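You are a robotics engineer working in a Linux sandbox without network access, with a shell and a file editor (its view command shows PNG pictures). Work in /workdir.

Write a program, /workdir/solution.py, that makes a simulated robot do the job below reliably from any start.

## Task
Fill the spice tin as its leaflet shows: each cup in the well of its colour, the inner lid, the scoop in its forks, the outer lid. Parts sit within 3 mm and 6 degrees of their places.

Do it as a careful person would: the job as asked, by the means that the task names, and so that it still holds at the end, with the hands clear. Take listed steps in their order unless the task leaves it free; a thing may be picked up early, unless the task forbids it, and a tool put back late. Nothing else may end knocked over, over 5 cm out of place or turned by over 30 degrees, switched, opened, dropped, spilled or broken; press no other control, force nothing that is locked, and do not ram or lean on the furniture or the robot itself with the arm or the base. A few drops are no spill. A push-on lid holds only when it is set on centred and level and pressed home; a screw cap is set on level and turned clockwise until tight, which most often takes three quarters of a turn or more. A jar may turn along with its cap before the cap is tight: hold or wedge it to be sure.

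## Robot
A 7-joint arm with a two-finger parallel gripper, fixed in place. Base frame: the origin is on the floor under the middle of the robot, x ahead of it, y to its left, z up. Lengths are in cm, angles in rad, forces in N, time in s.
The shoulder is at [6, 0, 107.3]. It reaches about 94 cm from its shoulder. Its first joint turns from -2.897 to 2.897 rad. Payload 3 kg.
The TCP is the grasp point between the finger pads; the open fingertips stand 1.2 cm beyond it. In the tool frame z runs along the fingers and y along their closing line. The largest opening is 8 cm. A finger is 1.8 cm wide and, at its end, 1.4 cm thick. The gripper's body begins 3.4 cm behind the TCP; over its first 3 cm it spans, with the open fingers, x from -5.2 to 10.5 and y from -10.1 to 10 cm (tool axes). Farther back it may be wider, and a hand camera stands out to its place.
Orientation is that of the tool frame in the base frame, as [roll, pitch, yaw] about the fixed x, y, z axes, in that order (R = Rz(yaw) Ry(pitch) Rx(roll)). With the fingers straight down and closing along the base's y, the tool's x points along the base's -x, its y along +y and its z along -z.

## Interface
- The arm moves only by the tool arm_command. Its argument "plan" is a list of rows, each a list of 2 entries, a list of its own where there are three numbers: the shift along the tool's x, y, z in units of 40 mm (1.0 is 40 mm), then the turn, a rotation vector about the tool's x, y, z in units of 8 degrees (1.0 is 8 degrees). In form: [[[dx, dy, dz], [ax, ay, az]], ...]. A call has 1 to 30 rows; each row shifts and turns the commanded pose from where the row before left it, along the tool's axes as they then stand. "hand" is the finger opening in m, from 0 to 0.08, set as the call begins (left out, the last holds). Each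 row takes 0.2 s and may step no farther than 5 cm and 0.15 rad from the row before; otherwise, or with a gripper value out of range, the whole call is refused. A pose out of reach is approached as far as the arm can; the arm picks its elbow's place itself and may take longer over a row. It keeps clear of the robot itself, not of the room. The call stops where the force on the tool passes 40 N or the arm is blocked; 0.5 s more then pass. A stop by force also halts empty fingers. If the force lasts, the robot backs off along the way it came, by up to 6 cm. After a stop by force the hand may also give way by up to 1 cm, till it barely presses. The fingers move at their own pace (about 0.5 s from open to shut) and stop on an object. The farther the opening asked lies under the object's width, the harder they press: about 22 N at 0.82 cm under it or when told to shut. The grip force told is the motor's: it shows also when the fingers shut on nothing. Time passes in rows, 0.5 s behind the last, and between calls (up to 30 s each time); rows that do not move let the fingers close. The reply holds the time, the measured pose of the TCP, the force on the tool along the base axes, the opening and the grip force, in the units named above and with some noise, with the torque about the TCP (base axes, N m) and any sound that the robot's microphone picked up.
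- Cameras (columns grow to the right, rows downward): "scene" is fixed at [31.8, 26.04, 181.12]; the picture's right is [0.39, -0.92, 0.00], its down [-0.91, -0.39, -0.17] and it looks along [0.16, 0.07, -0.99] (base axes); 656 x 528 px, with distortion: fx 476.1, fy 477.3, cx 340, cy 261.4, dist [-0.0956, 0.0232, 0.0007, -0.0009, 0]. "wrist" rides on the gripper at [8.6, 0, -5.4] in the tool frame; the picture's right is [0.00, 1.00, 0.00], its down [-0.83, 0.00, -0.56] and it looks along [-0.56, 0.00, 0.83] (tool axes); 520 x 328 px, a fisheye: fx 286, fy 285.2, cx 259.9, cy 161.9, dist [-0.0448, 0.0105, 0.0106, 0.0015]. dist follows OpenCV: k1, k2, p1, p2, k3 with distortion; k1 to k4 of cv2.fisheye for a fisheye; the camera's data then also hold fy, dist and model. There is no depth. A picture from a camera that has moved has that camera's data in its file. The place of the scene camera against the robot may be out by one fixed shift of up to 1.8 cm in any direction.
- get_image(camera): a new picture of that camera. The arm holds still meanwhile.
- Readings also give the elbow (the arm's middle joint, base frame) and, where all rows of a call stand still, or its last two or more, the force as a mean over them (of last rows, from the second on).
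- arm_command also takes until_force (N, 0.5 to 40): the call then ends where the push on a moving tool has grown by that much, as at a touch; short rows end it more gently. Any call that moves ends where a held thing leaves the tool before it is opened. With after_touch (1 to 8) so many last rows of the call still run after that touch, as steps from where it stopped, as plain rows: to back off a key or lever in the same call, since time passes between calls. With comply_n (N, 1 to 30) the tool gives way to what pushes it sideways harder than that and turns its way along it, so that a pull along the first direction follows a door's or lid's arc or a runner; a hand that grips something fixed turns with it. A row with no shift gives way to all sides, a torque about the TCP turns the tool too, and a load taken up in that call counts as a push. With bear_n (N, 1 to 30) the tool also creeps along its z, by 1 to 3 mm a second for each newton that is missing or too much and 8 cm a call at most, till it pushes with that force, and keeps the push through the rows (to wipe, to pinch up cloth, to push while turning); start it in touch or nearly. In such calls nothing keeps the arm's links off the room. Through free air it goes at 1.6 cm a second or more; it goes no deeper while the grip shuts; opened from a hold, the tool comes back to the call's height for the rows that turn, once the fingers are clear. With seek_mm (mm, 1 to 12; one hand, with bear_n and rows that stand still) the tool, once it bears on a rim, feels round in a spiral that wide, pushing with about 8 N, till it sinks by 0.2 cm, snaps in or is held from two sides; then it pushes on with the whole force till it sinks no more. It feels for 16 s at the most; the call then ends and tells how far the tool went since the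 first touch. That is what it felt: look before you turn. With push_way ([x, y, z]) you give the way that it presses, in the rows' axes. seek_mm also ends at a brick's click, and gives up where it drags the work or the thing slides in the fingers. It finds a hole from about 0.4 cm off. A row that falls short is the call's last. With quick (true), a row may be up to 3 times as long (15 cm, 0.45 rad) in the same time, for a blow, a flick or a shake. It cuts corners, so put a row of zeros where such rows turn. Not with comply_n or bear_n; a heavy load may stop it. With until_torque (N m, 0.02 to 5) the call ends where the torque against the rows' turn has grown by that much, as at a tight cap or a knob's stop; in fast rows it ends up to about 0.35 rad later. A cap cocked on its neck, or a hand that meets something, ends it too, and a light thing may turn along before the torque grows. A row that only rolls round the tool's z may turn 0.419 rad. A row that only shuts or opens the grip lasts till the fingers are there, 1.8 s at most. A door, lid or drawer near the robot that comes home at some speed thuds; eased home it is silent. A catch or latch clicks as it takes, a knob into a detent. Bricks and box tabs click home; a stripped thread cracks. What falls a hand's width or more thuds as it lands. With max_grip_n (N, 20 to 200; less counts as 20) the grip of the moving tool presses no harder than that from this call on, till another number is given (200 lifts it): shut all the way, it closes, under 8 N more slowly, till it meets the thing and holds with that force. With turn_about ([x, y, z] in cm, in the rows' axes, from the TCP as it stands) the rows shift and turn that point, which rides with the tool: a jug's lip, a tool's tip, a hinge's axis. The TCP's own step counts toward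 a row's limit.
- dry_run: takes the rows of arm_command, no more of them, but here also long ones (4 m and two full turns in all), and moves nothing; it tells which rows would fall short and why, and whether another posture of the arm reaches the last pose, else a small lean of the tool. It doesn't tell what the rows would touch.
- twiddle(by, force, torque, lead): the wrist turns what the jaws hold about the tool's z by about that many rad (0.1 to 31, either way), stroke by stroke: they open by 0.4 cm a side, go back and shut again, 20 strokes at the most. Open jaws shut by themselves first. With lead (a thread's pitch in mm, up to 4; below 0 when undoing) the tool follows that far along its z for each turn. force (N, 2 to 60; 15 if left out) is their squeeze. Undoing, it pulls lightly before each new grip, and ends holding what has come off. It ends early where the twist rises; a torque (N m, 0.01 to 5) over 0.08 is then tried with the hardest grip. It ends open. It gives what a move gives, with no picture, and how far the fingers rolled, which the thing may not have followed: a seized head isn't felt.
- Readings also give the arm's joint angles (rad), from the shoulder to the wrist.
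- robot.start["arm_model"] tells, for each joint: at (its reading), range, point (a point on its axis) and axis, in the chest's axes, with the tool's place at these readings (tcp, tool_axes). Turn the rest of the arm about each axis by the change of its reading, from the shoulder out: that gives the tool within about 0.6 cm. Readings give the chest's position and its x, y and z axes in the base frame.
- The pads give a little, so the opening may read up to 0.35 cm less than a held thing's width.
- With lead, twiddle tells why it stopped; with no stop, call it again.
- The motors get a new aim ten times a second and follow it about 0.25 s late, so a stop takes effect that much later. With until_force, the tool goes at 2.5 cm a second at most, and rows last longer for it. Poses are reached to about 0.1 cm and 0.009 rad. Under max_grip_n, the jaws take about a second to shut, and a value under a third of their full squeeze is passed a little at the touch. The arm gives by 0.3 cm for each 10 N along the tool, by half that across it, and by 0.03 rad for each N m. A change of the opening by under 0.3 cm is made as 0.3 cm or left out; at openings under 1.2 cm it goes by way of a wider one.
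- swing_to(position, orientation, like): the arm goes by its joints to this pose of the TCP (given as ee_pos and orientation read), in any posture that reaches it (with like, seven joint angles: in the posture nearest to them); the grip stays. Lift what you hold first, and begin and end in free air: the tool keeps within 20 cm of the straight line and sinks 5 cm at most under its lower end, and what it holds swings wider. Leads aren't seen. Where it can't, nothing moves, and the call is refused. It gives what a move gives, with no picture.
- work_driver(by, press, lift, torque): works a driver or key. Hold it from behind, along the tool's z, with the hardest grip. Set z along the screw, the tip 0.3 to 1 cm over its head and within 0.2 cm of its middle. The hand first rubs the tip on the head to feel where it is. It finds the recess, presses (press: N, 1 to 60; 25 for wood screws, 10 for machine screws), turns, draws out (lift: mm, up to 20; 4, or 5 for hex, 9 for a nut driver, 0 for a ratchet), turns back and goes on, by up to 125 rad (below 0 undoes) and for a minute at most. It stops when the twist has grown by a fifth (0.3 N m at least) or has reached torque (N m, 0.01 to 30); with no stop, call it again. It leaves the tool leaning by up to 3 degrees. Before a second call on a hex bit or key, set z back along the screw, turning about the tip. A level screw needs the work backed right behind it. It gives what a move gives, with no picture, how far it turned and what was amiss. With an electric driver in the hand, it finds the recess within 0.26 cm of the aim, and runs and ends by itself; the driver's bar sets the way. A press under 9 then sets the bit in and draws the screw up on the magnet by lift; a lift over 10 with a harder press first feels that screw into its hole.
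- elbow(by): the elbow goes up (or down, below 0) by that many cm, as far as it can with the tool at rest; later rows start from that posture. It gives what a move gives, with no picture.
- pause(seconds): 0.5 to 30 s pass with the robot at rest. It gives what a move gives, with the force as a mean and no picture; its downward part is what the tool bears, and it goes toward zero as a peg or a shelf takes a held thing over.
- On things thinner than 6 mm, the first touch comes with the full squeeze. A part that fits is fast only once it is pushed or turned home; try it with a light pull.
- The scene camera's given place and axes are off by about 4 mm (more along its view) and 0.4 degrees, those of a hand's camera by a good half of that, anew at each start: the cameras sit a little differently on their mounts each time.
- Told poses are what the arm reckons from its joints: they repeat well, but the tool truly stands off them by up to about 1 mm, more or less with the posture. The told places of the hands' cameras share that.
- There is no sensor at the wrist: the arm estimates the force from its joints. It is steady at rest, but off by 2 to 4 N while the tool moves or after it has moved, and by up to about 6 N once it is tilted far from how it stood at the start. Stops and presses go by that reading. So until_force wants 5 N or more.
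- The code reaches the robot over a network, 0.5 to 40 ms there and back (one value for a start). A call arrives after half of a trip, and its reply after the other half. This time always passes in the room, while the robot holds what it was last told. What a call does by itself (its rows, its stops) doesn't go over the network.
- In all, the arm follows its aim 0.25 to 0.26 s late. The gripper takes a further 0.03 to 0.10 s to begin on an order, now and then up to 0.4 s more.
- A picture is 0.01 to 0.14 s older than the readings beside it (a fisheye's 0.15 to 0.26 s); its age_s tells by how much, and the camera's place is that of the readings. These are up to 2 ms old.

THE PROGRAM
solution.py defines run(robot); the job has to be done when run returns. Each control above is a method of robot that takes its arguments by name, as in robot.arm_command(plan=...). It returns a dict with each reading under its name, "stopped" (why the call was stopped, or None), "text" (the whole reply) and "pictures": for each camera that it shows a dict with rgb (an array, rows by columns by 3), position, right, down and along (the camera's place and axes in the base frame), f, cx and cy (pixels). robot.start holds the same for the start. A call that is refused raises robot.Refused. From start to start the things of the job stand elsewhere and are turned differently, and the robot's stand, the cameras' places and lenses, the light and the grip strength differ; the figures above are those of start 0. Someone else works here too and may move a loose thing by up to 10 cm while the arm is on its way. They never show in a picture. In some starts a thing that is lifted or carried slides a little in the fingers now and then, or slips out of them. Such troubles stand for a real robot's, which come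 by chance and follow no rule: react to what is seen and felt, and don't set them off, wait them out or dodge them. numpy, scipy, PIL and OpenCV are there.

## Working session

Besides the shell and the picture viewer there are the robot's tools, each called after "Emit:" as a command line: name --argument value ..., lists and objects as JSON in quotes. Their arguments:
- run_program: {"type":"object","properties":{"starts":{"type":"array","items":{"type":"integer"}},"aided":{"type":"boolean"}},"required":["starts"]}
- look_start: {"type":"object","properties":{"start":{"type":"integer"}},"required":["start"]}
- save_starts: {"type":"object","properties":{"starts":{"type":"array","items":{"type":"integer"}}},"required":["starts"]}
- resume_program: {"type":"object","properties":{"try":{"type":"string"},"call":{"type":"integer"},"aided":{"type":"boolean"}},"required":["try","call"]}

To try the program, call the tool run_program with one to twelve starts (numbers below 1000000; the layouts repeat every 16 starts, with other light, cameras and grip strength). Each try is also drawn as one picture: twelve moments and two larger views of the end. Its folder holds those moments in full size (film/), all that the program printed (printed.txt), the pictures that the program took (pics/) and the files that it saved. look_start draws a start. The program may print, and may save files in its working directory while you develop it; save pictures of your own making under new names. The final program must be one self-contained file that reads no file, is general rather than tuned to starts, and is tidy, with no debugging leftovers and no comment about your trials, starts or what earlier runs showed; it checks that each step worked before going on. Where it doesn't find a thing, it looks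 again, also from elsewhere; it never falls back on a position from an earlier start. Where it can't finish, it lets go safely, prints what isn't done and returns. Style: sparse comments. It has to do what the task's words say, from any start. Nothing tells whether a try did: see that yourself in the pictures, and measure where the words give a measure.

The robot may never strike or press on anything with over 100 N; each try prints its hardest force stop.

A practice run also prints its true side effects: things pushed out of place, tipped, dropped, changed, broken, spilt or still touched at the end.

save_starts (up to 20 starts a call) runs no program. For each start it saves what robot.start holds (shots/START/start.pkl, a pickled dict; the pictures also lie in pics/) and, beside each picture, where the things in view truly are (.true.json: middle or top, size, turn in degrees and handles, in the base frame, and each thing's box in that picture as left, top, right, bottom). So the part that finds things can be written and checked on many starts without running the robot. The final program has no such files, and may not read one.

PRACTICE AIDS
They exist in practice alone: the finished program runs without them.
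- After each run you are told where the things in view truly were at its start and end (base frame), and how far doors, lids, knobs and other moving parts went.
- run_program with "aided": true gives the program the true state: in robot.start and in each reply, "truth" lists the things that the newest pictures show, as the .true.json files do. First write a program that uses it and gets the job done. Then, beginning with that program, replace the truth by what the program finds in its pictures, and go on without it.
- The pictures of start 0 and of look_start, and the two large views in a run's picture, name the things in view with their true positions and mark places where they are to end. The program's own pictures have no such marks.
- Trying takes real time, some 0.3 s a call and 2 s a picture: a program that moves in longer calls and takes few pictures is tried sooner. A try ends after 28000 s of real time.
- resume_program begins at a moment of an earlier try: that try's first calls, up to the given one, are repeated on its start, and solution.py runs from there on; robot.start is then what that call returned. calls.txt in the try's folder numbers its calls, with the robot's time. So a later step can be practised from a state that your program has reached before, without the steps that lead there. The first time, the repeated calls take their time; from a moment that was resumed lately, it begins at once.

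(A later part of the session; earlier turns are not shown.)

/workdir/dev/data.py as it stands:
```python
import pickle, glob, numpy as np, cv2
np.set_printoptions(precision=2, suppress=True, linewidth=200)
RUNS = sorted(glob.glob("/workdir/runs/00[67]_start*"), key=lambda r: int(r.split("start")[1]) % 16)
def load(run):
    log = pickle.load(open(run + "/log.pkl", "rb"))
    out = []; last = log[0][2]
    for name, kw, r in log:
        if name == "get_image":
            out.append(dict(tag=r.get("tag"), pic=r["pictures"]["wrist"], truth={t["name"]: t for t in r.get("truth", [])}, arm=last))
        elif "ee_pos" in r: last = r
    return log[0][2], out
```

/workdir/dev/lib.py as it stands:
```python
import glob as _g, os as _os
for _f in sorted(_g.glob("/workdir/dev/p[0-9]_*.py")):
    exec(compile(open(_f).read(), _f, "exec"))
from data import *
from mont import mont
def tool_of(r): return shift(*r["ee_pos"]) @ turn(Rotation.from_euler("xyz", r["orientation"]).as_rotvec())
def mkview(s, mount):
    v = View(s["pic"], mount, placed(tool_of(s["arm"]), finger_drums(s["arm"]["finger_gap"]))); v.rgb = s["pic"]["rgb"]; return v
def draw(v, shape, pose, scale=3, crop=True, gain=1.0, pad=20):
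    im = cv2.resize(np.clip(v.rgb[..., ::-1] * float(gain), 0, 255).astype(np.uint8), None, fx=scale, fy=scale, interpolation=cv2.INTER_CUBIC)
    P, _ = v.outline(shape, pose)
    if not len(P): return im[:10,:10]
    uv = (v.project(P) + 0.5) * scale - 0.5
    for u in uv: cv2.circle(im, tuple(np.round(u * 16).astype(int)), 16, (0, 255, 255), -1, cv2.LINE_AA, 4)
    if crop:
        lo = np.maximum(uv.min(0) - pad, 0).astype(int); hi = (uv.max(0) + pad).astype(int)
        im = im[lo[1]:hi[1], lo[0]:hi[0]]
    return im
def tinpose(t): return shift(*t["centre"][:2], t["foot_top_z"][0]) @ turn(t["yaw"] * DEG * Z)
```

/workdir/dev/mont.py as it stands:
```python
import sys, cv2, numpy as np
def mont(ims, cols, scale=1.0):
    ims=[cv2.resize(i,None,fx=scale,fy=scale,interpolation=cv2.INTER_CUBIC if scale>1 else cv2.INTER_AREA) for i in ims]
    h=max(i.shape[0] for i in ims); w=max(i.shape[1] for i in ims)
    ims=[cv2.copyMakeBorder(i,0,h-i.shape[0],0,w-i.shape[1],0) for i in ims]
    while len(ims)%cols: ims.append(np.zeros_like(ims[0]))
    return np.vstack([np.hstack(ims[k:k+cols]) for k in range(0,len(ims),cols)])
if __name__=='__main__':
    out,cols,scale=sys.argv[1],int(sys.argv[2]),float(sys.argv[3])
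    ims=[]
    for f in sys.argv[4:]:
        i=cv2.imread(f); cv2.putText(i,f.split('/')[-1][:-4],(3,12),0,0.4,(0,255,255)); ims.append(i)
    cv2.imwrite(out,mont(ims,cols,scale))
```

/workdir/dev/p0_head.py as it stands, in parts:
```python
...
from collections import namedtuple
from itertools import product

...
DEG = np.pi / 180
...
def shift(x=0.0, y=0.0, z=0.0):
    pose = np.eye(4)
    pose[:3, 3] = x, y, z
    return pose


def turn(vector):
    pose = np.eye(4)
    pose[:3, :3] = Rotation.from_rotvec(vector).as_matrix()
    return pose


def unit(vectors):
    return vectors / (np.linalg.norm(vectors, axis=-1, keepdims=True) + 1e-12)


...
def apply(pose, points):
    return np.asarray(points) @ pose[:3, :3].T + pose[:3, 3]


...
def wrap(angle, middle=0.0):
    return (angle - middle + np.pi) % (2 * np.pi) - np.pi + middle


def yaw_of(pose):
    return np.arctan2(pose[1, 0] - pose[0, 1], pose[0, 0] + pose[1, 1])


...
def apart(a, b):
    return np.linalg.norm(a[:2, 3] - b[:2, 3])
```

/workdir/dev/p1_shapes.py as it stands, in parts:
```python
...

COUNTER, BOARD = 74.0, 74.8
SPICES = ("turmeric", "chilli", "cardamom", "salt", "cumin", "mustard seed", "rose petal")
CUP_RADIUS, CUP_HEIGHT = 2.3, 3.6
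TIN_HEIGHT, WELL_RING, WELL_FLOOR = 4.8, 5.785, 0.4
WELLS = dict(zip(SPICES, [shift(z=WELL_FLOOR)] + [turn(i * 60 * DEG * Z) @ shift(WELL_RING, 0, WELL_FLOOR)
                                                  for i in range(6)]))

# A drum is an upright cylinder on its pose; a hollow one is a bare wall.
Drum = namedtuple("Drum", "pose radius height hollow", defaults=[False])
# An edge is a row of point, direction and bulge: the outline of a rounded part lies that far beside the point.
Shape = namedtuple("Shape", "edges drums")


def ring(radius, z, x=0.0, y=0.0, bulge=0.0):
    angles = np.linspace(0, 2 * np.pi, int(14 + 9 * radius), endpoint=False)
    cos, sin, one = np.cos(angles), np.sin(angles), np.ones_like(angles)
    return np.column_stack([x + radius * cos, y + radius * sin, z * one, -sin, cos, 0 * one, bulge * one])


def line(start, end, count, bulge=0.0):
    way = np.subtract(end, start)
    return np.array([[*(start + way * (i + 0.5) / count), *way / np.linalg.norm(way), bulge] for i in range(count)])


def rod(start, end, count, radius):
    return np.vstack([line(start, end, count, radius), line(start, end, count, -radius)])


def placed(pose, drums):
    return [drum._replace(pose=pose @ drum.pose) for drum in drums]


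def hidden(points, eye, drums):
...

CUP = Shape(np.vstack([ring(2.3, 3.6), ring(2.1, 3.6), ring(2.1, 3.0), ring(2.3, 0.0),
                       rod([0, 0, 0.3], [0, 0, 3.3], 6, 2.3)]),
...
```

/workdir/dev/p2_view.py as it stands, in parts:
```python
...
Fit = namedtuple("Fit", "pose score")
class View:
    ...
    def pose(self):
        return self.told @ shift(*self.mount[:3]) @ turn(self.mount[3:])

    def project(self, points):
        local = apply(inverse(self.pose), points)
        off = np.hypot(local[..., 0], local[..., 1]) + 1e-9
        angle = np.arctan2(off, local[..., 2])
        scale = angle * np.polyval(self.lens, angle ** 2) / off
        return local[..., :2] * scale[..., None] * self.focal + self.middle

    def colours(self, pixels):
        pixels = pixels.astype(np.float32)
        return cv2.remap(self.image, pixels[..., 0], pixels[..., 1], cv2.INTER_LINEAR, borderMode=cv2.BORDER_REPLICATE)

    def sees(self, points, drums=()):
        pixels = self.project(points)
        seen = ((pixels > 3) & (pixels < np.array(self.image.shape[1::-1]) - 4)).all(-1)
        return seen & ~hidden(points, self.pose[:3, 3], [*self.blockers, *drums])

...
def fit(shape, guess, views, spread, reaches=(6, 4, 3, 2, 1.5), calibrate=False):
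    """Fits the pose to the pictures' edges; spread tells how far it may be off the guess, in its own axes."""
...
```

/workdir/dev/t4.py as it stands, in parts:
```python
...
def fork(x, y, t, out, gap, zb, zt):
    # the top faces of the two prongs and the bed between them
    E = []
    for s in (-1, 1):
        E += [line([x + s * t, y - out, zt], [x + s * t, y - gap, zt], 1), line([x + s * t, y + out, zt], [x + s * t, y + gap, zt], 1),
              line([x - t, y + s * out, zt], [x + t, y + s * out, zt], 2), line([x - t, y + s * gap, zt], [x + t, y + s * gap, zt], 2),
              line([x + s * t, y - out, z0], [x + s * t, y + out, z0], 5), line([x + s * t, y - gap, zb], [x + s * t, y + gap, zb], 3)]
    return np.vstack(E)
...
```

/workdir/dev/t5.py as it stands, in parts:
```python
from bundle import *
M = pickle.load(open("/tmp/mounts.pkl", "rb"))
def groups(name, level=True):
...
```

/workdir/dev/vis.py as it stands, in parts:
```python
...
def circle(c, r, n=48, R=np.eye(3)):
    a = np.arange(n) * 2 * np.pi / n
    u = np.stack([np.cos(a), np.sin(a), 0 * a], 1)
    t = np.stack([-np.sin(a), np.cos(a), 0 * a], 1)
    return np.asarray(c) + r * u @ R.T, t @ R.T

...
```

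View /tmp/a.png

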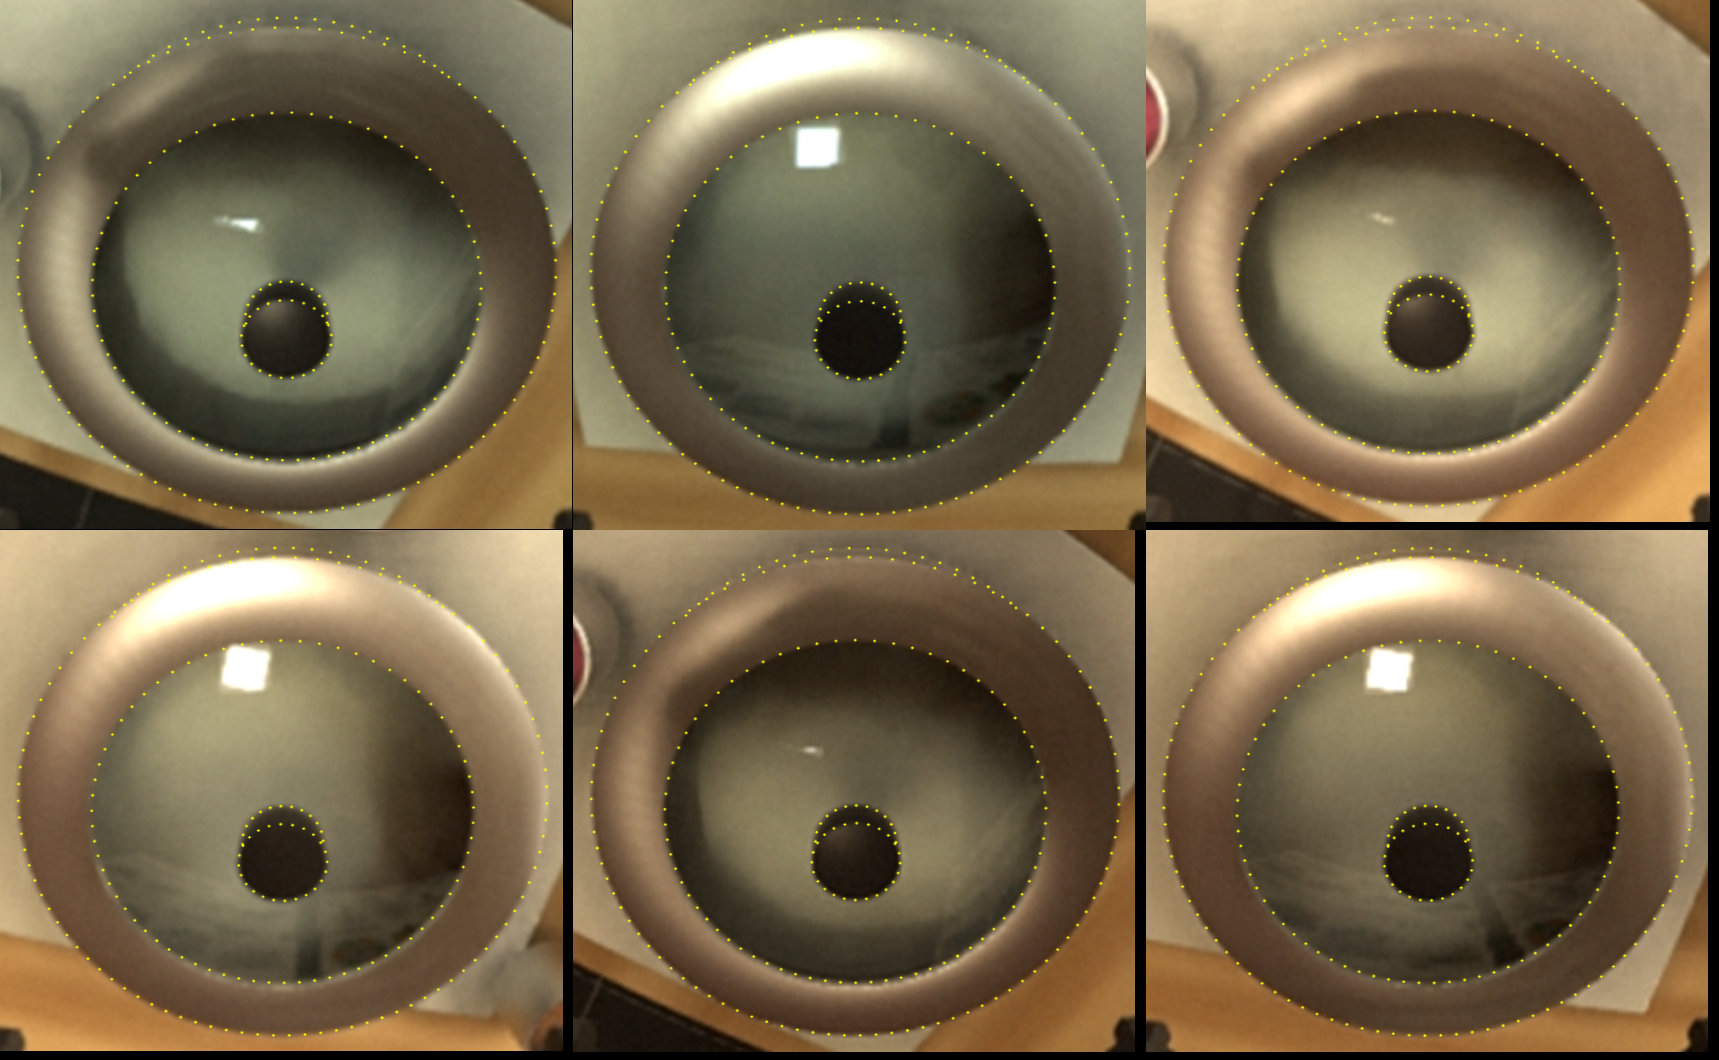

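View /tmp/b.png

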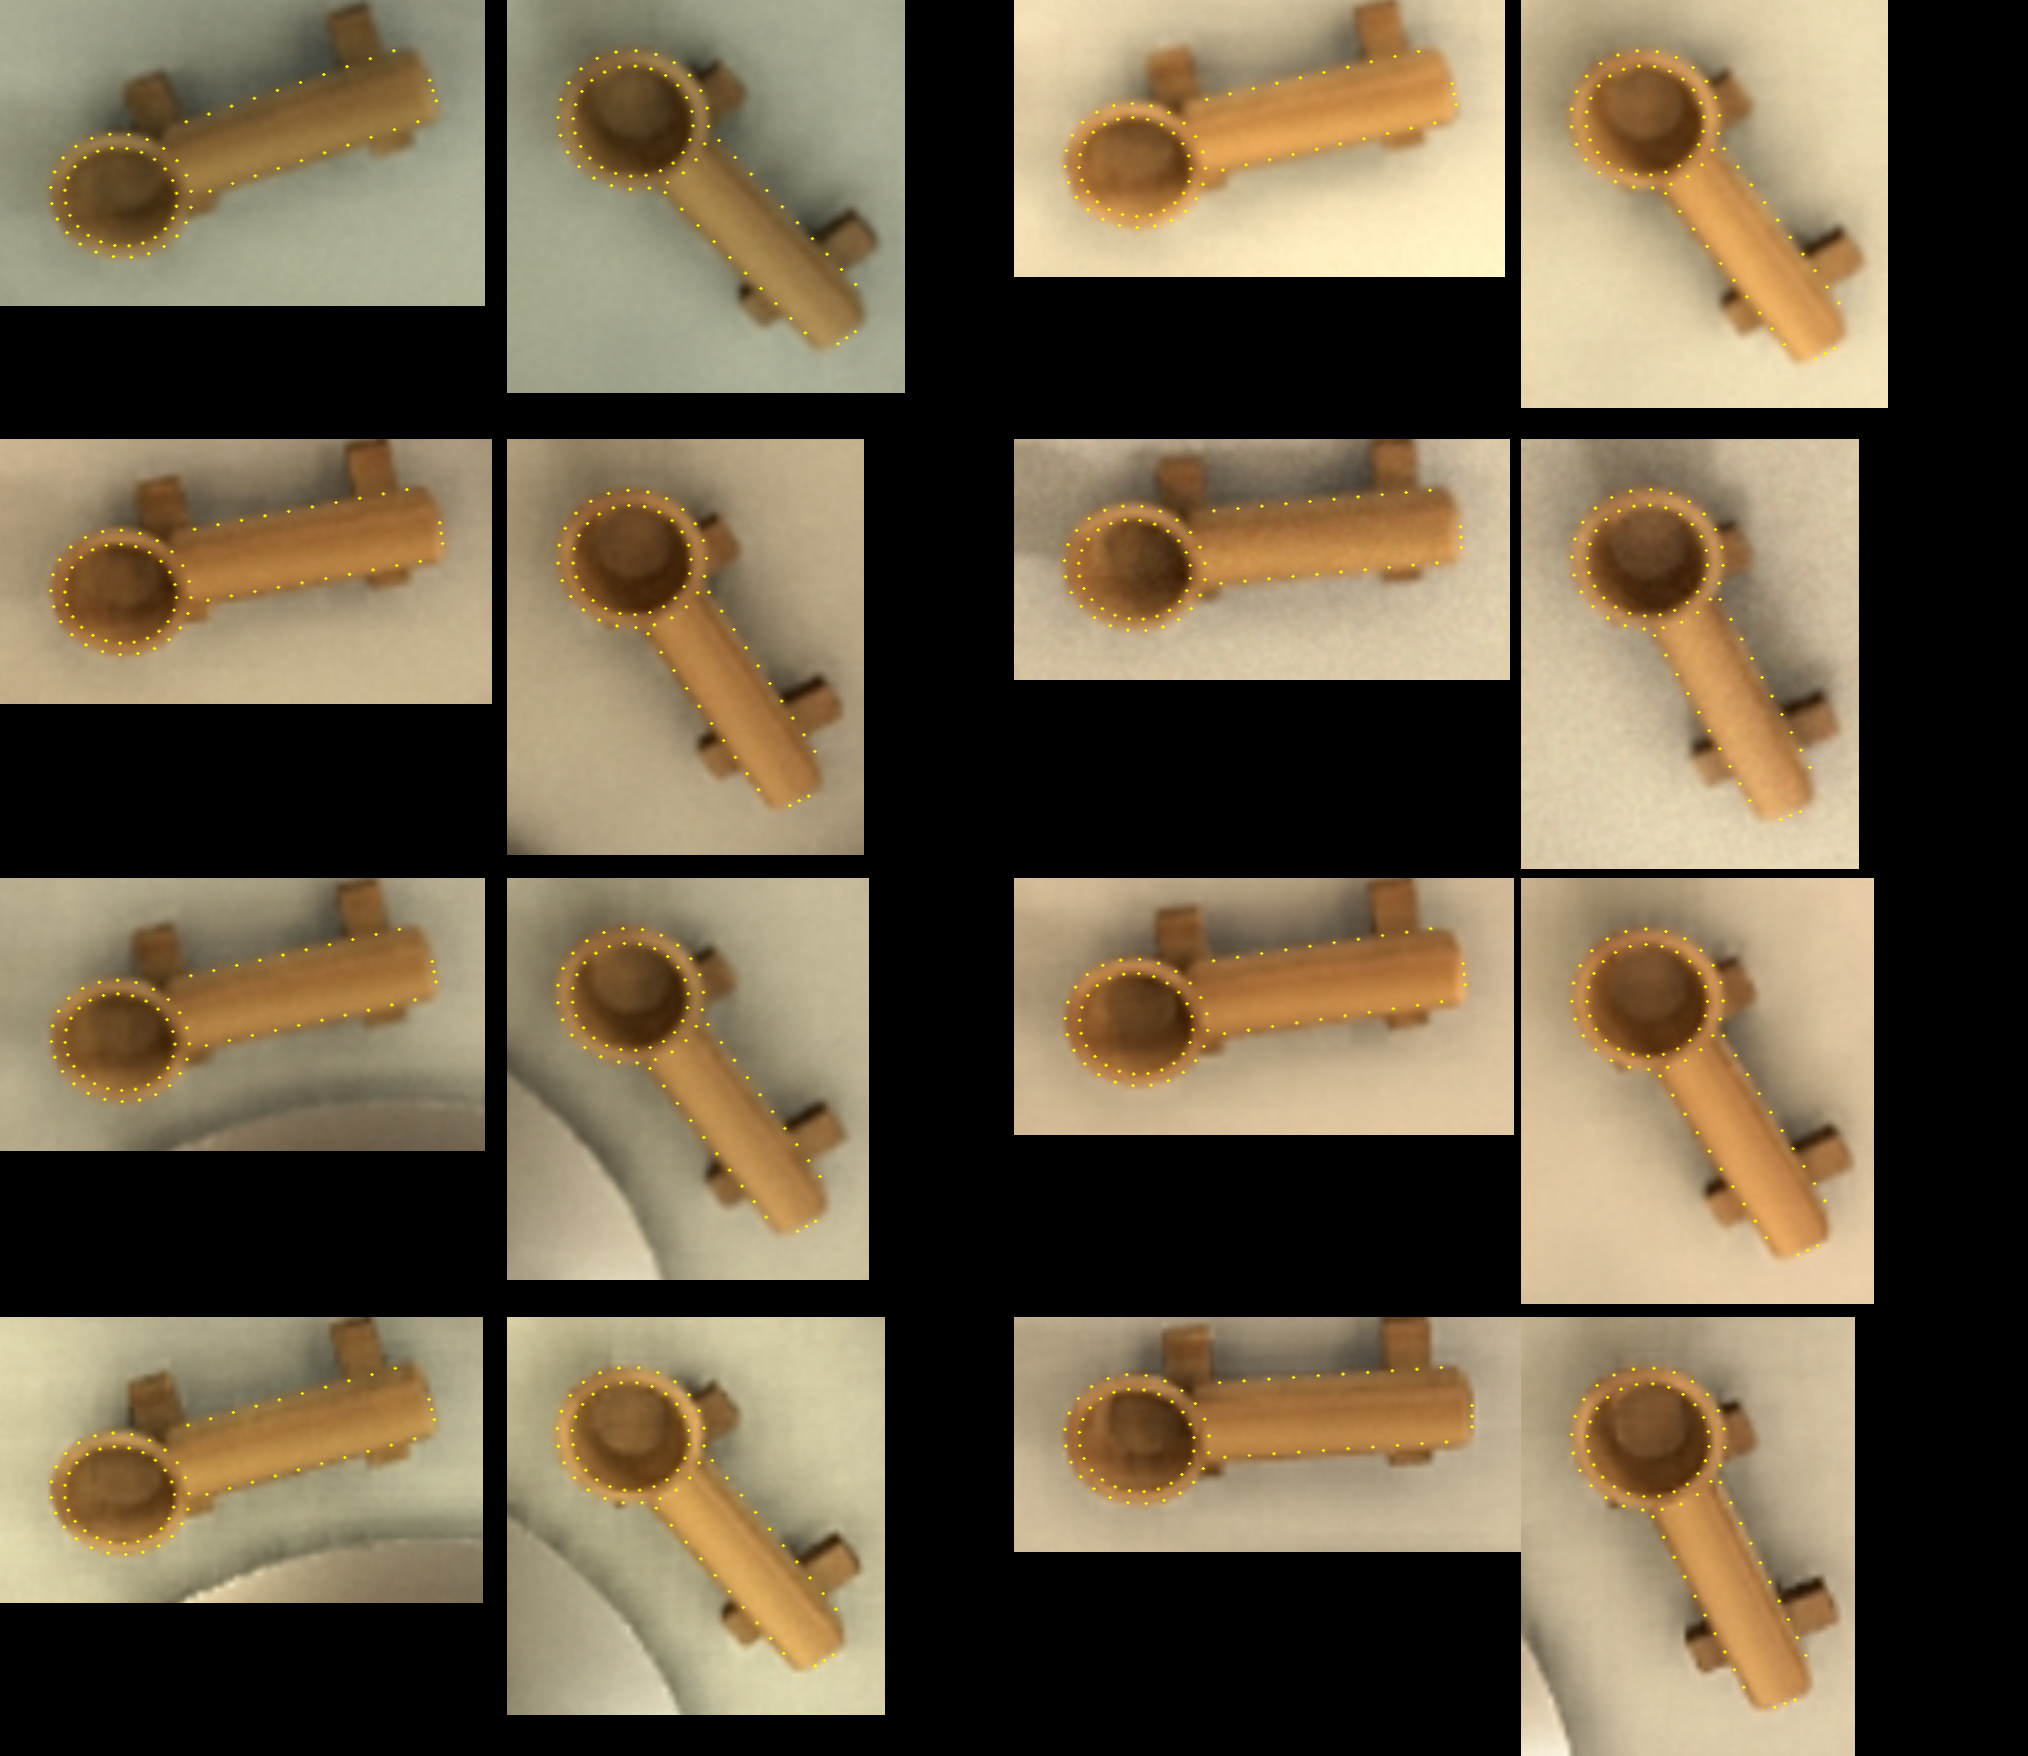

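```bash
cd /workdir/dev && python - <<'E'
s=open('p1_shapes.py').read()
a=s.index("CUP = Shape(")
s=s[:a]+'''def fork(x):
    sides = [line([x + side * 0.3, FORK_LINE - 1.1, 0.9], [x + side * 0.3, FORK_LINE + 1.1, 0.9], 6) for side in (-1, 1)]
    prongs = [line([x - 0.3, FORK_LINE + y, 1.6], [x + 0.3, FORK_LINE + y, 1.6], 2) for y in (-1.09, -0.7, 0.7, 1.09)]
    return np.vstack(sides + prongs)


CUP = Shape(np.vstack([ring(2.28, 3.59), ring(2.045, 3.5), ring(2.22, 0.01), rod([0, 0, 0.4], [0, 0, 3.2], 5, 2.26)]),
            [Drum(shift(z=0.03), 2.19, 3.0)])
TIN = Shape(np.vstack([ring(8.77, 4.78), ring(8.475, 4.76)]
                      + [ring(radius, z, *well[:2, 3]) for well in WELLS.values()
                         for radius, z in [(2.073, 0.41), (2.363, 1.37)]]),
            [Drum(shift(), 8.62, 4.72, True)] + [Drum(well, 2.42, 0.94, True) for well in WELLS.values()])
INNER_LID = Shape(np.vstack([ring(8.72, 0.79), ring(0.99, 2.38), fork(0.0), fork(-2.6)]),
                  [Drum(shift(), 8.65, 0.75), Drum(shift(), 0.93, 2.33)])
OUTER_LID = Shape(np.vstack([ring(9.16, 3.79), ring(9.14, 0.0), ring(6.54, 3.59), ring(1.37, 5.75), ring(1.32, 4.36)]),
                  [Drum(shift(z=0.02), 9.09, 3.5), Drum(shift(z=4.4), 1.27, 1.3)])
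SCOOP = Shape(np.vstack([rod([-3.2, 0, 0], [1.0, 0, 0], 12, 0.62), ring(1.227, 0.57, 2.21), ring(0.975, 0.59, 2.21),
                         line([-3.42, -0.3, 0.5], [-3.42, 0.3, 0.5], 3)]), [])
'''
s=s.replace("TIN_HEIGHT, WELL_RING, WELL_FLOOR = 4.8, 5.785, 0.4","TIN_HEIGHT, WELL_RING, WELL_FLOOR = 4.8, 5.785, 0.4\nFORK_LINE = -4.7")
open('p1_shapes.py','w').write(s)
E
cat > p3_find.py <<'E'


# ---------------------------------------------------------------- finding

def circles(view, radii, height, cell):
    """Middles of level circles of these radii at this height, each with the share of it that shows as an edge."""
    eye = view.pose[:3, 3]
    span = np.arange(-1, 1, cell / (1.2 * (eye[2] - height))) * 1.2 * (eye[2] - height)
    grid = np.dstack([*np.meshgrid(eye[0] + span, eye[1] + span), np.full([len(span)] * 2, height)])
    plan = view.colours(view.project(grid))
    seen = cv2.erode(view.sees(grid).astype(np.float32), None)
    dx, dy = (cv2.Sobel(plan, -1, *order, scale=0.125) for order in [(1, 0), (0, 1)])
    weight = seen / ((dx * dx + dy * dy).sum(2) + 6)
    fields = (dx * dx - dy * dy).sum(2) * weight, (2 * dx * dy).sum(2) * weight
    reach = int(max(radii) / cell) + 3
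    y, x = np.mgrid[-reach:reach + 1, -reach:reach + 1]
    band = sum(np.exp(-0.5 * (np.hypot(x, y) - radius / cell) ** 2) for radius in radii)
    band /= band.sum()
    double = 2 * np.arctan2(y, x)
    total, shown = (sum(cv2.filter2D(image, -1, kernel, borderType=cv2.BORDER_CONSTANT) for image, kernel in pairs)
                    for pairs in [zip(fields, (band * np.cos(double), band * np.sin(double))), [(seen, band)]])
    share = total / np.maximum(shown, 0.8)
    peaks = (share == cv2.dilate(share, np.ones((15, 15)))) & (share > 0.25)
    return list(zip(share[peaks], grid[peaks]))
E
cat > t6.py <<'E'
from lib import *
import time
K = {"cup": ([2.1], 78.3, 0.16), "round spice tin": ([8.6], 78.8, 0.25), "inner lid": ([8.72], 75.6, 0.25), "outer lid": ([6.54, 9.16], 78.5, 0.25), "wooden spice scoop": ([1.0, 1.22], 76.45, 0.12)}
for r in RUNS:
    st, sh = load(r)
    S = [s for s in sh if s["tag"] == "survey"]
    T = {}
    for s in S: T.update(s["truth"])
    V = [mkview(s, np.zeros(6)) for s in S]
    t0 = time.time(); out = []
    for k, a in K.items():
        C = [c for v in V for c in circles(v, *a)]
        names = [n for n in T if (n.endswith(" cup") if k == "cup" else n == k)]
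        best = []; used = set()
        for n in names:
            p = np.array(T[n]["centre"][:2])
            if "scoop" in n: p = p + 2.21 * np.array([np.cos(T[n]["yaw"] * DEG), np.sin(T[n]["yaw"] * DEG)])
            m = [(c[0], i) for i, c in enumerate(C) if np.linalg.norm(c[1][:2] - p) < 1.5]
            used |= {i for _, i in m}; best.append(max([x for x, _ in m], default=0))
        tin = np.array(T["round spice tin"]["centre"][:2])
        fal = sorted([c[0] for i, c in enumerate(C) if i not in used and (k in ("inner lid", "outer lid", "round spice tin") or np.linalg.norm(c[1][:2] - tin) > 9)])[::-1]
        out.append(f"{k[-5:]} {np.array(sorted(best)[:3])} F{len(fal)} {np.array(fal[:3])}")
    print(r[-7:], round(time.time() - t0, 1), " | ".join(out))
E
python t6.py
```

```text
start16 3.8 cup [0.81 0.81 0.85] F449 [0.79 0.75 0.69] | e tin [0.88] F112 [0.73 0.72 0.71] | r lid [0.88] F129 [0.77 0.77 0.74] | r lid [0.82] F35 [0.55 0.49 0.48] | scoop [0.81] F604 [0.89 0.84 0.84]
start17 3.6 cup [0.49 0.84 0.87] F443 [0.82 0.73 0.72] | e tin [0.8] F120 [0.78 0.75 0.74] | r lid [0.78] F134 [0.8  0.79 0.59] | r lid [0.85] F35 [0.52 0.48 0.45] | scoop [0.81] F653 [0.95 0.92 0.9 ]
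start18 3.6 cup [0.84 0.85 0.87] F427 [0.74 0.74 0.72] | e tin [0.78] F117 [0.74 0.74 0.71] | r lid [0.85] F125 [0.82 0.8  0.75] | r lid [0.81] F34 [0.62 0.48 0.47] | scoop [0.79] F569 [0.96 0.88 0.87]
start19 3.8 cup [0.77 0.86 0.87] F455 [0.72 0.61 0.61] | e tin [0.87] F91 [0.73 0.72 0.65] | r lid [0.85] F117 [0.73 0.66 0.6 ] | r lid [0.75] F42 [0.54 0.48 0.46] | scoop [0.82] F649 [0.95 0.94 0.91]
_start4 4.6 cup [0.63 0.84 0.87] F404 [0.75 0.71 0.69] | e tin [0.81] F87 [0.75 0.74 0.73] | r lid [0.79] F117 [0.75 0.63 0.62] | r lid [0.75] F36 [0.6  0.51 0.51] | scoop [0.76] F572 [0.95 0.87 0.87]
start21 4.9 cup [0.78 0.82 0.82] F446 [0.78 0.77 0.76] | e tin [0.81] F134 [0.83 0.8  0.73] | r lid [0.82] F142 [0.78 0.76 0.59] | r lid [0.83] F56 [0.53 0.51 0.5 ] | scoop [0.79] F655 [0.93 0.89 0.86]
_start6 4.9 cup [0.85 0.86 0.87] F457 [0.81 0.78 0.76] | e tin [0.9] F112 [0.8  0.74 0.71] | r lid [0.87] F135 [0.72 0.72 0.62] | r lid [0] F49 [0.6  0.54 0.51] | scoop [0.76] F615 [0.91 0.89 0.89]
start23 5.1 cup [0.68 0.86 0.91] F495 [0.8  0.74 0.74] | e tin [0.79] F107 [0.9  0.82 0.76] | r lid [0.86] F141 [0.79 0.67 0.61] | r lid [0.82] F46 [0.53 0.51 0.51] | scoop [0.81] F657 [0.96 0.93 0.88]
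start24 4.7 cup [0.79 0.82 0.87] F425 [0.74 0.7  0.65] | e tin [0.78] F108 [0.78 0.76 0.67] | r lid [0.76] F129 [0.66 0.59 0.59] | r lid [0.74] F42 [0.46 0.45 0.44] | scoop [0.79] F580 [0.9  0.81 0.81]
start25 4.9 cup [0.8  0.8  0.84] F470 [0.73 0.71 0.68] | e tin [0.87] F108 [0.76 0.75 0.66] | r lid [0.79] F122 [0.69 0.67 0.59] | r lid [0] F33 [0.54 0.52 0.51] | scoop [0.8] F655 [0.91 0.89 0.89]
start10 5.0 cup [0.83 0.87 0.87] F506 [0.78 0.72 0.64] | e tin [0.85] F110 [0.84 0.75 0.62] | r lid [0.86] F126 [0.73 0.66 0.63] | r lid [0.6] F39 [0.55 0.52 0.49] | scoop [0.74] F740 [0.94 0.87 0.86]
start27 4.8 cup [0.78 0.89 0.9 ] F498 [0.72 0.69 0.65] | e tin [0.85] F129 [0.84 0.77 0.72] | r lid [0.81] F154 [0.8  0.79 0.68] | r lid [0.84] F48 [0.6  0.54 0.5 ] | scoop [0.81] F721 [0.95 0.93 0.9 ]
start28 5.1 cup [0.73 0.81 0.87] F476 [0.78 0.73 0.73] | e tin [0.81] F102 [0.83 0.65 0.63] | r lid [0.89] F120 [0.64 0.58 0.57] | r lid [0.58] F40 [0.59 0.53 0.5 ] | scoop [0.8] F640 [0.9  0.86 0.85]
start29 4.9 cup [0.83 0.84 0.85] F407 [0.79 0.79 0.77] | e tin [0.88] F120 [0.84 0.83 0.76] | r lid [0.84] F139 [0.75 0.75 0.73] | r lid [0.74] F48 [0.56 0.54 0.48] | scoop [0.79] F528 [0.88 0.88 0.87]
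start30 4.9 cup [0.84 0.86 0.9 ] F494 [0.77 0.74 0.69] | e tin [0.81] F108 [0.77 0.74 0.72] | r lid [0.82] F130 [0.83 0.77 0.75] | r lid [0.84] F41 [0.56 0.51 0.51] | scoop [0.81] F710 [0.95 0.89 0.88]
start15 4.8 cup [0.82 0.84 0.89] F484 [0.71 0.69 0.65] | e tin [0.85] F111 [0.78 0.75 0.72] | r lid [0.82] F137 [0.8  0.75 0.7 ] | r lid [0.79] F30 [0.5  0.49 0.48] | scoop [0.76] F663 [0.93 0.92 0.88]
```

```bash
cd /workdir/dev && cat > t7.py <<'E'
from lib import *
M = pickle.load(open("/tmp/mounts.pkl", "rb"))
def patch(v, pose, r):
    P = apply(pose, np.vstack([ring(r, 0)[:, :3], ring(r * 0.6, 0)[:, :3]]))
    ok = v.sees(P)
    d = unit(v.pose[:3, 3] - pose[:3, 3])
    if ok.mean() < 0.9 or d[2] < 0.72: return None
    return np.median(v.colours(v.project(P)[None])[0], 0)
D = []
for ri, r in enumerate(RUNS):
    st, sh = load(r)
    for s in sh:
        v = mkview(s, M[r])
        for n, t in s["truth"].items():
            if n.endswith(" cup"):
                c = patch(v, shift(*t["centre"]) @ shift(z=1.3), 0.9)
                if c is not None and t["tilt"] == 0: D.append((ri, "cup", n[:-4], c, s["tag"]))
            if n == "round spice tin":
                for k, w in WELLS.items():
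                    p = tinpose(t) @ w
                    if hidden(p[None, :3, 3], v.pose[:3, 3], placed(tinpose(t), TIN.drums))[0]: continue
                    c = patch(v, p, 1.2)
                    if c is not None: D.append((ri, "well", k, c, s["tag"]))
            if "scoop" in n:
                c = patch(v, shift(*t["centre"]) @ turn(t["yaw"]*DEG*Z) @ shift(-1, 0, 0.3), 0.25)
                if c is not None: D.append((ri, "scoop", "scoop", c, s["tag"]))
pickle.dump(D, open("/tmp/col.pkl", "wb"))
def feat(c):
    l = np.log(c + 8); return np.array([l[0] - l[1], l[2] - l[1], l.mean()])
for kind in ("cup", "well", "scoop"):
    for n in SPICES + ("scoop",):
        F = np.array([feat(d[3]) for d in D if d[1] == kind and d[2] == n])
        if not len(F): continue
        R = np.array([d[0] for d in D if d[1] == kind and d[2] == n])
        within = np.vstack([F[R == i] - F[R == i].mean(0) for i in set(R)])
        print(kind, n.ljust(13), len(F), np.median([d[3] for d in D if d[1] == kind and d[2] == n], 0).round(), F.mean(0), F.std(0), within.std(0), F.min(0), F.max(0))
im = np.full((900, 1500, 3), 255, np.uint8)
for d in D:
    f = feat(d[3]); col = tuple(int(x) for x in d[3][::-1])
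    cv2.circle(im, (int(250 + f[0] * 350) + (750 if d[1] == "well" else 0), int(200 - f[1] * 350)), 3, col, -1)
cv2.imwrite("/tmp/a.png", im)
E
python t7.py
```

```text
cup turmeric      112 [172. 110.  20.] [ 0.42 -1.42  4.44] [0.04 0.04 0.15] [0.01 0.02 0.11] [ 0.33 -1.5   4.06] [ 0.49 -1.32  4.76]
cup chilli        105 [166.  52.  36.] [ 1.03 -0.31  4.35] [0.03 0.02 0.11] [0.01 0.01 0.06] [ 0.96 -0.36  4.11] [ 1.11 -0.26  4.56]
cup cardamom      67 [92. 95. 41.] [-0.04 -0.76  4.35] [0.04 0.03 0.17] [0.   0.01 0.13] [-0.14 -0.81  3.95] [ 0.01 -0.69  4.67]
cup salt          77 [233. 218. 182.] [ 0.06 -0.17  5.37] [0.04 0.02 0.09] [0.01 0.01 0.04] [-0.01 -0.21  5.11] [ 0.15 -0.13  5.51]
cup cumin         91 [87. 54. 30.] [ 0.42 -0.5   4.1 ] [0.03 0.03 0.15] [0.01 0.01 0.1 ] [ 0.36 -0.55  3.76] [ 0.48 -0.45  4.41]
cup mustard seed  71 [60. 51. 42.] [ 0.13 -0.18  4.08] [0.04 0.02 0.09] [0.01 0.01 0.06] [ 0.03 -0.24  3.89] [ 0.2  -0.12  4.28]
cup rose petal    84 [153.  67.  73.] [0.78 0.08 4.59] [0.04 0.03 0.15] [0.01 0.01 0.1 ] [0.69 0.03 4.12] [0.85 0.15 4.92]
well turmeric      157 [164. 109.  23.] [ 0.39 -1.36  4.43] [0.04 0.36 0.19] [0.02 0.36 0.16] [ 0.26 -2.01  3.95] [ 0.49 -0.7   4.89]
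well chilli        152 [118.  44.  30.] [ 0.85 -0.33  4.13] [0.18 0.06 0.27] [0.15 0.04 0.17] [ 0.28 -0.51  3.33] [ 1.21 -0.16  4.74]
well cardamom      140 [81. 84. 37.] [-0.01 -0.7   4.23] [0.05 0.1  0.28] [0.02 0.09 0.15] [-0.12 -0.86  3.59] [ 0.22 -0.31  4.77]
well salt          140 [141. 125.  99.] [ 0.12 -0.22  4.79] [0.03 0.03 0.27] [0.01 0.01 0.14] [ 0.04 -0.29  3.88] [ 0.23 -0.15  5.24]
well cumin         137 [82. 55. 32.] [ 0.35 -0.45  4.09] [0.07 0.09 0.26] [0.05 0.07 0.17] [ 0.19 -0.67  3.4 ] [ 0.48 -0.22  4.71]
well mustard seed  141 [47. 39. 29.] [ 0.17 -0.24  3.83] [0.05 0.04 0.27] [0.02 0.03 0.22] [ 0.04 -0.37  3.25] [ 0.26 -0.14  4.56]
well rose petal    145 [129.  66.  67.] [ 0.6  -0.01  4.5 ] [0.1  0.07 0.2 ] [0.08 0.05 0.11] [ 0.32 -0.24  3.83] [0.8  0.1  4.86]
scoop scoop         146 [189. 137.  75.] [ 0.31 -0.56  4.9 ] [0.04 0.06 0.14] [0.02 0.05 0.09] [ 0.21 -0.69  4.49] [ 0.44 -0.38  5.22]
```

```bash
cd /workdir/dev && python - <<'E'
s=open('p1_shapes.py').read()
a=s.index("COUNTER, BOARD"); b=s.index("def ring(")
s=s[:a]+'''COUNTER, BOARD = 74.0, 74.8
SPICES = {"turmeric": (172, 110, 20), "chilli": (160, 52, 36), "cardamom": (92, 95, 41), "salt": (220, 205, 170),
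          "cumin": (87, 54, 30), "mustard seed": (58, 49, 40), "rose petal": (150, 67, 73)}
WOOD, BLACK = (180, 128, 70), (40, 35, 28)
WELLS = dict(zip(SPICES, [shift(z=0.4)] + [turn(i * 60 * DEG * Z) @ shift(5.785, 0, 0.4) for i in range(6)]))
CUP_HEIGHT, FORK_LINE = 3.6, -4.7

# A drum is an upright cylinder on its pose; a hollow one is a bare wall.
Drum = namedtuple("Drum", "pose radius height hollow", defaults=[False])
# edges: rows of point, direction and bulge (the outline of a rounded part lies that far beside the point)
# patches: points with their colour
# radii, rise: the circles that a part is spotted by, and their height over its origin
# level, spread: the height of the origin at rest, and how far a first guess of the pose may be off
# turns: how many ways round to try
Shape = namedtuple("Shape", "edges drums patches radii rise level spread turns")


'''+s[b:]
a=s.index("CUP = Shape(")
s=s[:a]+'''def disc(radius, z, x=0.0, y=0.0):
    return np.vstack([ring(share * radius, z, x, y)[:, :3] for share in (0.6, 1.0)])


def cup(spice):
    """The origin is the middle of the rim."""
    edges = [ring(2.28, 0), ring(2.045, -0.1), ring(2.22, -3.59), rod([0, 0, -3.2], [0, 0, -0.4], 5, 2.26)]
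    return Shape(np.vstack(edges), [Drum(shift(z=-3.57), 2.19, 3.0)], [(disc(0.9, -0.5), SPICES[spice])],
                 radii=(2.1,), rise=-0.1, level=BOARD + CUP_HEIGHT, spread=(1, 1, 0.5, 0.2, 0.2, 1e-3), turns=1)


def tin(filled=()):
    edges = [ring(8.77, 4.78), ring(8.475, 4.76)]
    drums, patches = [Drum(shift(), 8.62, 4.72, True)], []
    for spice, well in WELLS.items():
        if spice in filled:
            edges.append(ring(2.045, 3.9, *well[:2, 3]))
            drums.append(Drum(well, 2.0, 3.0))
        else:
            edges += [ring(2.073, 0.41, *well[:2, 3]), ring(2.363, 1.37, *well[:2, 3])]
        drums.append(Drum(well, *((2.2, 3.45) if spice in filled else (2.42, 0.94)), True))
        patches.append((disc(1.0, 3.5 if spice in filled else 0.41, *well[:2, 3]), SPICES[spice]))
    return Shape(np.vstack(edges), drums, patches,
                 radii=(8.6,), rise=4.8, level=COUNTER, spread=(1, 1, 0.2, 0.004, 0.004, 0.2), turns=24)


INNER_LID = Shape(np.vstack([ring(8.72, 0.79), ring(0.99, 2.38), fork(0.0), fork(-2.6)]),
                  [Drum(shift(), 8.65, 0.75), Drum(shift(), 0.93, 2.33)],
                  [(line([x, FORK_LINE - 0.6, 1], [x, FORK_LINE + 0.6, 1], 6)[:, :3], WOOD) for x in (0.0, -2.6)],
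                  radii=(8.72,), rise=0.8, level=BOARD, spread=(1, 1, 0.5, 0.05, 0.05, 0.2), turns=45)
OUTER_LID = Shape(np.vstack([ring(9.16, 3.79), ring(9.14, 0.0), ring(6.54, 3.59), ring(1.37, 5.75), ring(1.32, 4.36)]),
                  [Drum(shift(z=0.02), 9.09, 3.5), Drum(shift(z=4.4), 1.27, 1.3)], [(disc(0.9, 5.75), BLACK)],
                  radii=(6.54, 9.16), rise=3.7, level=BOARD, spread=(1, 1, 0.5, 0.05, 0.05, 1e-3), turns=1)
# The scoop's origin lies on the handle's axis, in the middle of the bowl.
SCOOP = Shape(np.vstack([rod([-5.4, 0, 0], [-1.2, 0, 0], 16, 0.62), ring(1.227, 0.57), ring(0.975, 0.59),
                         line([-5.63, -0.3, 0.5], [-5.63, 0.3, 0.5], 3)]), [],
              [(line([-5, 0, 0.3], [-1.6, 0, 0.3], 12)[:, :3], WOOD)],
              radii=(1.0, 1.22), rise=0.55, level=BOARD + 1.1, spread=(1, 1, 0.5, 0.05, 0.05, 0.2), turns=36)
'''
open('p1_shapes.py','w').write(s)
E
cat > p3_find.py <<'E'


# ---------------------------------------------------------------- finding

@cache
def circles(view, radii, height):
    """Middles of level circles of these radii at this height, each with the share of it that shows as an edge."""
    eye, cell = view.pose[:3, 3], min(0.09 + 0.03 * radii[0], 0.25)
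    extent = 1.4 * (eye[2] - height)
    span = np.arange(-extent, extent, cell)
    grid = np.dstack([*np.meshgrid(eye[0] + span, eye[1] + span), np.full([len(span)] * 2, height)])
    plan = view.colours(view.project(grid))
    seen = cv2.erode(view.sees(grid).astype(np.float32), None)
    dx, dy = (cv2.Sobel(plan, -1, *order, scale=0.125) for order in [(1, 0), (0, 1)])
    weight = seen / ((dx * dx + dy * dy).sum(2) + 6)
    fields = (dx * dx - dy * dy).sum(2) * weight, (2 * dx * dy).sum(2) * weight
    reach = int(max(radii) / cell) + 3
    y, x = np.mgrid[-reach:reach + 1, -reach:reach + 1]
    band = sum(np.exp(-0.5 * (np.hypot(x, y) - radius / cell) ** 2) for radius in radii)
    band /= band.sum()
    double = 2 * np.arctan2(y, x)
    total, shown = (sum(cv2.filter2D(image, -1, kernel, borderType=cv2.BORDER_CONSTANT) for image, kernel in pairs)
                    for pairs in [zip(fields, (band * np.cos(double), band * np.sin(double))), [(seen, band)]])
    share = total / np.maximum(shown, 0.8)
    peaks = (share == cv2.dilate(share, np.ones((15, 15)))) & (share > 0.33)
    return list(zip(share[peaks], grid[peaks]))


def off_colour(shape, pose, views):
    """How far the patches are from their colours; about 0.4 tells one spice from the next."""
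    misses = []
    for points, colour in shape.patches:
        points = apply(pose, points)
        samples = np.vstack([view.colours(view.project(points[None]))[0][view.sees(points, placed(pose, shape.drums))]
                             for view in views])
        if len(samples):
            red, green, blue = np.log((np.median(samples, 0) + 8) / np.add(colour, 8))
            misses.append(np.linalg.norm([red - green, blue - green, 0.1 * (red + green + blue)]))
    return np.mean(misses) if misses else np.inf


def facing(views, point):
    """The two views that look most steeply down on the point."""
    seeing = [view for view in views if view.sees(point[None])[0]]
    return sorted(seeing, key=lambda view: -unit(view.pose[:3, 3] - point)[2])[:2]


def spot(shape, views):
    """All fits of a part in the pictures, the best first."""
    marks = sorted((mark for view in views for mark in circles(view, shape.radii, shape.level + shape.rise)),
                   key=lambda mark: -mark[0])
    tried, fits = [], []
    for _, point in marks[:120]:
        near = facing(views, point)
        if not near or any(np.linalg.norm(point - other) < 0.7 for other in tried):
            continue
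        tried.append(point)
        guesses = [shift(*point[:2], shape.level) @ turn(2 * np.pi * i / shape.turns * Z) for i in range(shape.turns)]
        misses = [off_colour(shape, guess, near[:1]) for guess in guesses]
        for i in np.argsort(misses)[:4]:
            if misses[i] < 0.45:
                pose, score = fit(shape, guesses[i], near, shape.spread)
                fits.append(Fit(pose, score, off_colour(shape, pose, near), _))
    return sorted(fits, key=lambda found: -found.score)
E
sed -i 's/^from itertools import product/from functools import cache\nfrom itertools import product/' p0_head.py
sed -i 's/^Fit = namedtuple.*/Fit = namedtuple("Fit", "pose score miss share", defaults=[0, 0])/' p2_view.py
cat >> lib.py <<'E'
KINDS = {"round spice tin": tin(), **{n + " cup": cup(n) for n in SPICES}, "inner lid": INNER_LID, "outer lid": OUTER_LID, "wooden spice scoop": SCOOP}
def truepose(t):
    n = t["name"]; yaw = turn(t["yaw"] * DEG * Z)
    if n.endswith("cup"): return shift(*t["centre"]) @ shift(z=1.8)
    if "scoop" in n: return shift(*t["centre"]) @ yaw @ shift(2.21)
    return shift(*t["centre"]) @ shift(z=-t["size"][2] / 2) @ yaw
E
cat > t8.py <<'E'
from lib import *
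import time, sys
from multiprocessing import Pool
def one(r):
    st, sh = load(r)
    S = [s for s in sh if s["tag"] == "survey"]
    T = {}
    for s in sh[::-1]: T.update(s["truth"])
    V = [mkview(s, np.zeros(6)) for s in S]
    out = []
    for n, k in KINDS.items():
        t0 = time.time()
        F = spot(k, V); tp = truepose(T[n])
        good = lambda f: apart(f.pose, tp) < 1.5 and (k.turns == 1 or abs(wrap(yaw_of(f.pose) - yaw_of(tp))) < 0.15)
        g = [f for f in F if good(f)]; b = [f for f in F if not good(f)]
        out.append((r, n, g[0][1:] if g else (0, 0, 0), sorted([f[1:] for f in b], key=lambda f: -(f[0] - f[1]))[:1] or [(0, 0, 0)], time.time() - t0))
    return out
with Pool(2) as p: R = sum(p.map(one, RUNS), [])
for n in KINDS:
    A = [x for x in R if x[1] == n]
    print(n, "time", round(np.mean([x[4] for x in A]), 1))
    print("  true score", np.array([x[2][0] for x in A])); print("  true miss ", np.array([x[2][1] for x in A]))
    print("  false score", np.array([x[3][0][0] for x in A])); print("  false miss ", np.array([x[3][0][1] for x in A]))
E
OMP_NUM_THREADS=1 OPENBLAS_NUM_THREADS=1 timeout 570 python t8.py
```

```text
multiprocessing.pool.RemoteTraceback: 
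"""
Traceback (most recent call last):
  File "/workdir/dev/t8.py", line 13, in one
    F = spot(k, V); tp = truepose(T[n])
  File "/workdir/dev/p3_find.py", line 62, in spot
    pose, score = fit(shape, guesses[i], near, shape.spread)
    ^^^^^^^^^^^
ValueError: too many values to unpack (expected 2)
"""

The above exception was the direct cause of the following exception:

Traceback (most recent call last):
  File "/workdir/dev/t8.py", line 18, in <module>
    with Pool(2) as p: R = sum(p.map(one, RUNS), [])
                               ~~~~~^^^^^^^^^^^
ValueError: too many values to unpack (expected 2)
```

```bash
cd /workdir/dev && sed -i 's/pose, score = fit(shape, guesses\[i\], near, shape.spread)/pose, score = fit(shape, guesses[i], near, shape.spread)[:2]/' p3_find.py && OMP_NUM_THREADS=1 OPENBLAS_NUM_THREADS=1 timeout 570 python - <<'E'
from lib import *
import time, cProfile, pstats
st, sh = load(RUNS[0])
V = [mkview(s, np.zeros(6)) for s in sh if s["tag"] == "survey"]
for n,k in KINDS.items():
    t0=time.time(); F=spot(k,V); print(n, round(time.time()-t0,1), len(F), [np.round(f[1:],2).tolist() for f in F[:4]], flush=True)
E
```

```text
round spice tin 7.3 4 [[0.6, 0.24, 0.88], [0.6, 0.24, 0.65], [0.6, 0.24, 0.65], [0.6, 0.24, 0.88]]
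turmeric cup 2.1 1 [[0.56, 0.1, 0.89]]
chilli cup 0.4 1 [[0.5, 0.07, 0.91]]
cardamom cup 0.6 17 [[0.53, 0.11, 0.81], [0.32, 0.41, 0.65], [0.32, 0.35, 0.94], [0.31, 0.39, 0.64]]
salt cup 1.4 76 [[0.48, 0.08, 0.81], [0.47, 0.41, 0.97], [0.44, 0.41, 0.46], [0.38, 0.33, 0.6]]
cumin cup 0.7 22 [[0.48, 0.11, 0.86], [0.42, 0.35, 0.94], [0.38, 0.31, 0.6], [0.32, 0.3, 0.65]]
mustard seed cup 1.5 80 [[0.48, 0.4, 0.81], [0.48, 0.34, 0.86], [0.47, 0.11, 0.97], [0.44, 0.12, 0.46]]
rose petal cup 0.4 4 [[0.51, 0.06, 0.85], [0.5, 0.44, 0.91], [0.42, 0.35, 0.94], [0.33, 0.41, 0.82]]
inner lid 6.8 179 [[0.44, 0.36, 0.38], [0.44, 0.29, 0.88], [0.44, 0.36, 0.88], [0.44, 0.48, 0.88]]
outer lid 1.0 9 [[0.73, 0.09, 0.83], [0.22, 0.15, 0.48], [0.18, 0.21, 0.38], [0.18, 0.29, 0.45]]
wooden spice scoop 10.1 368 [[0.48, 0.15, 0.81], [0.48, 0.15, 0.81], [0.37, 0.24, 0.81], [0.34, 0.38, 0.63]]
```

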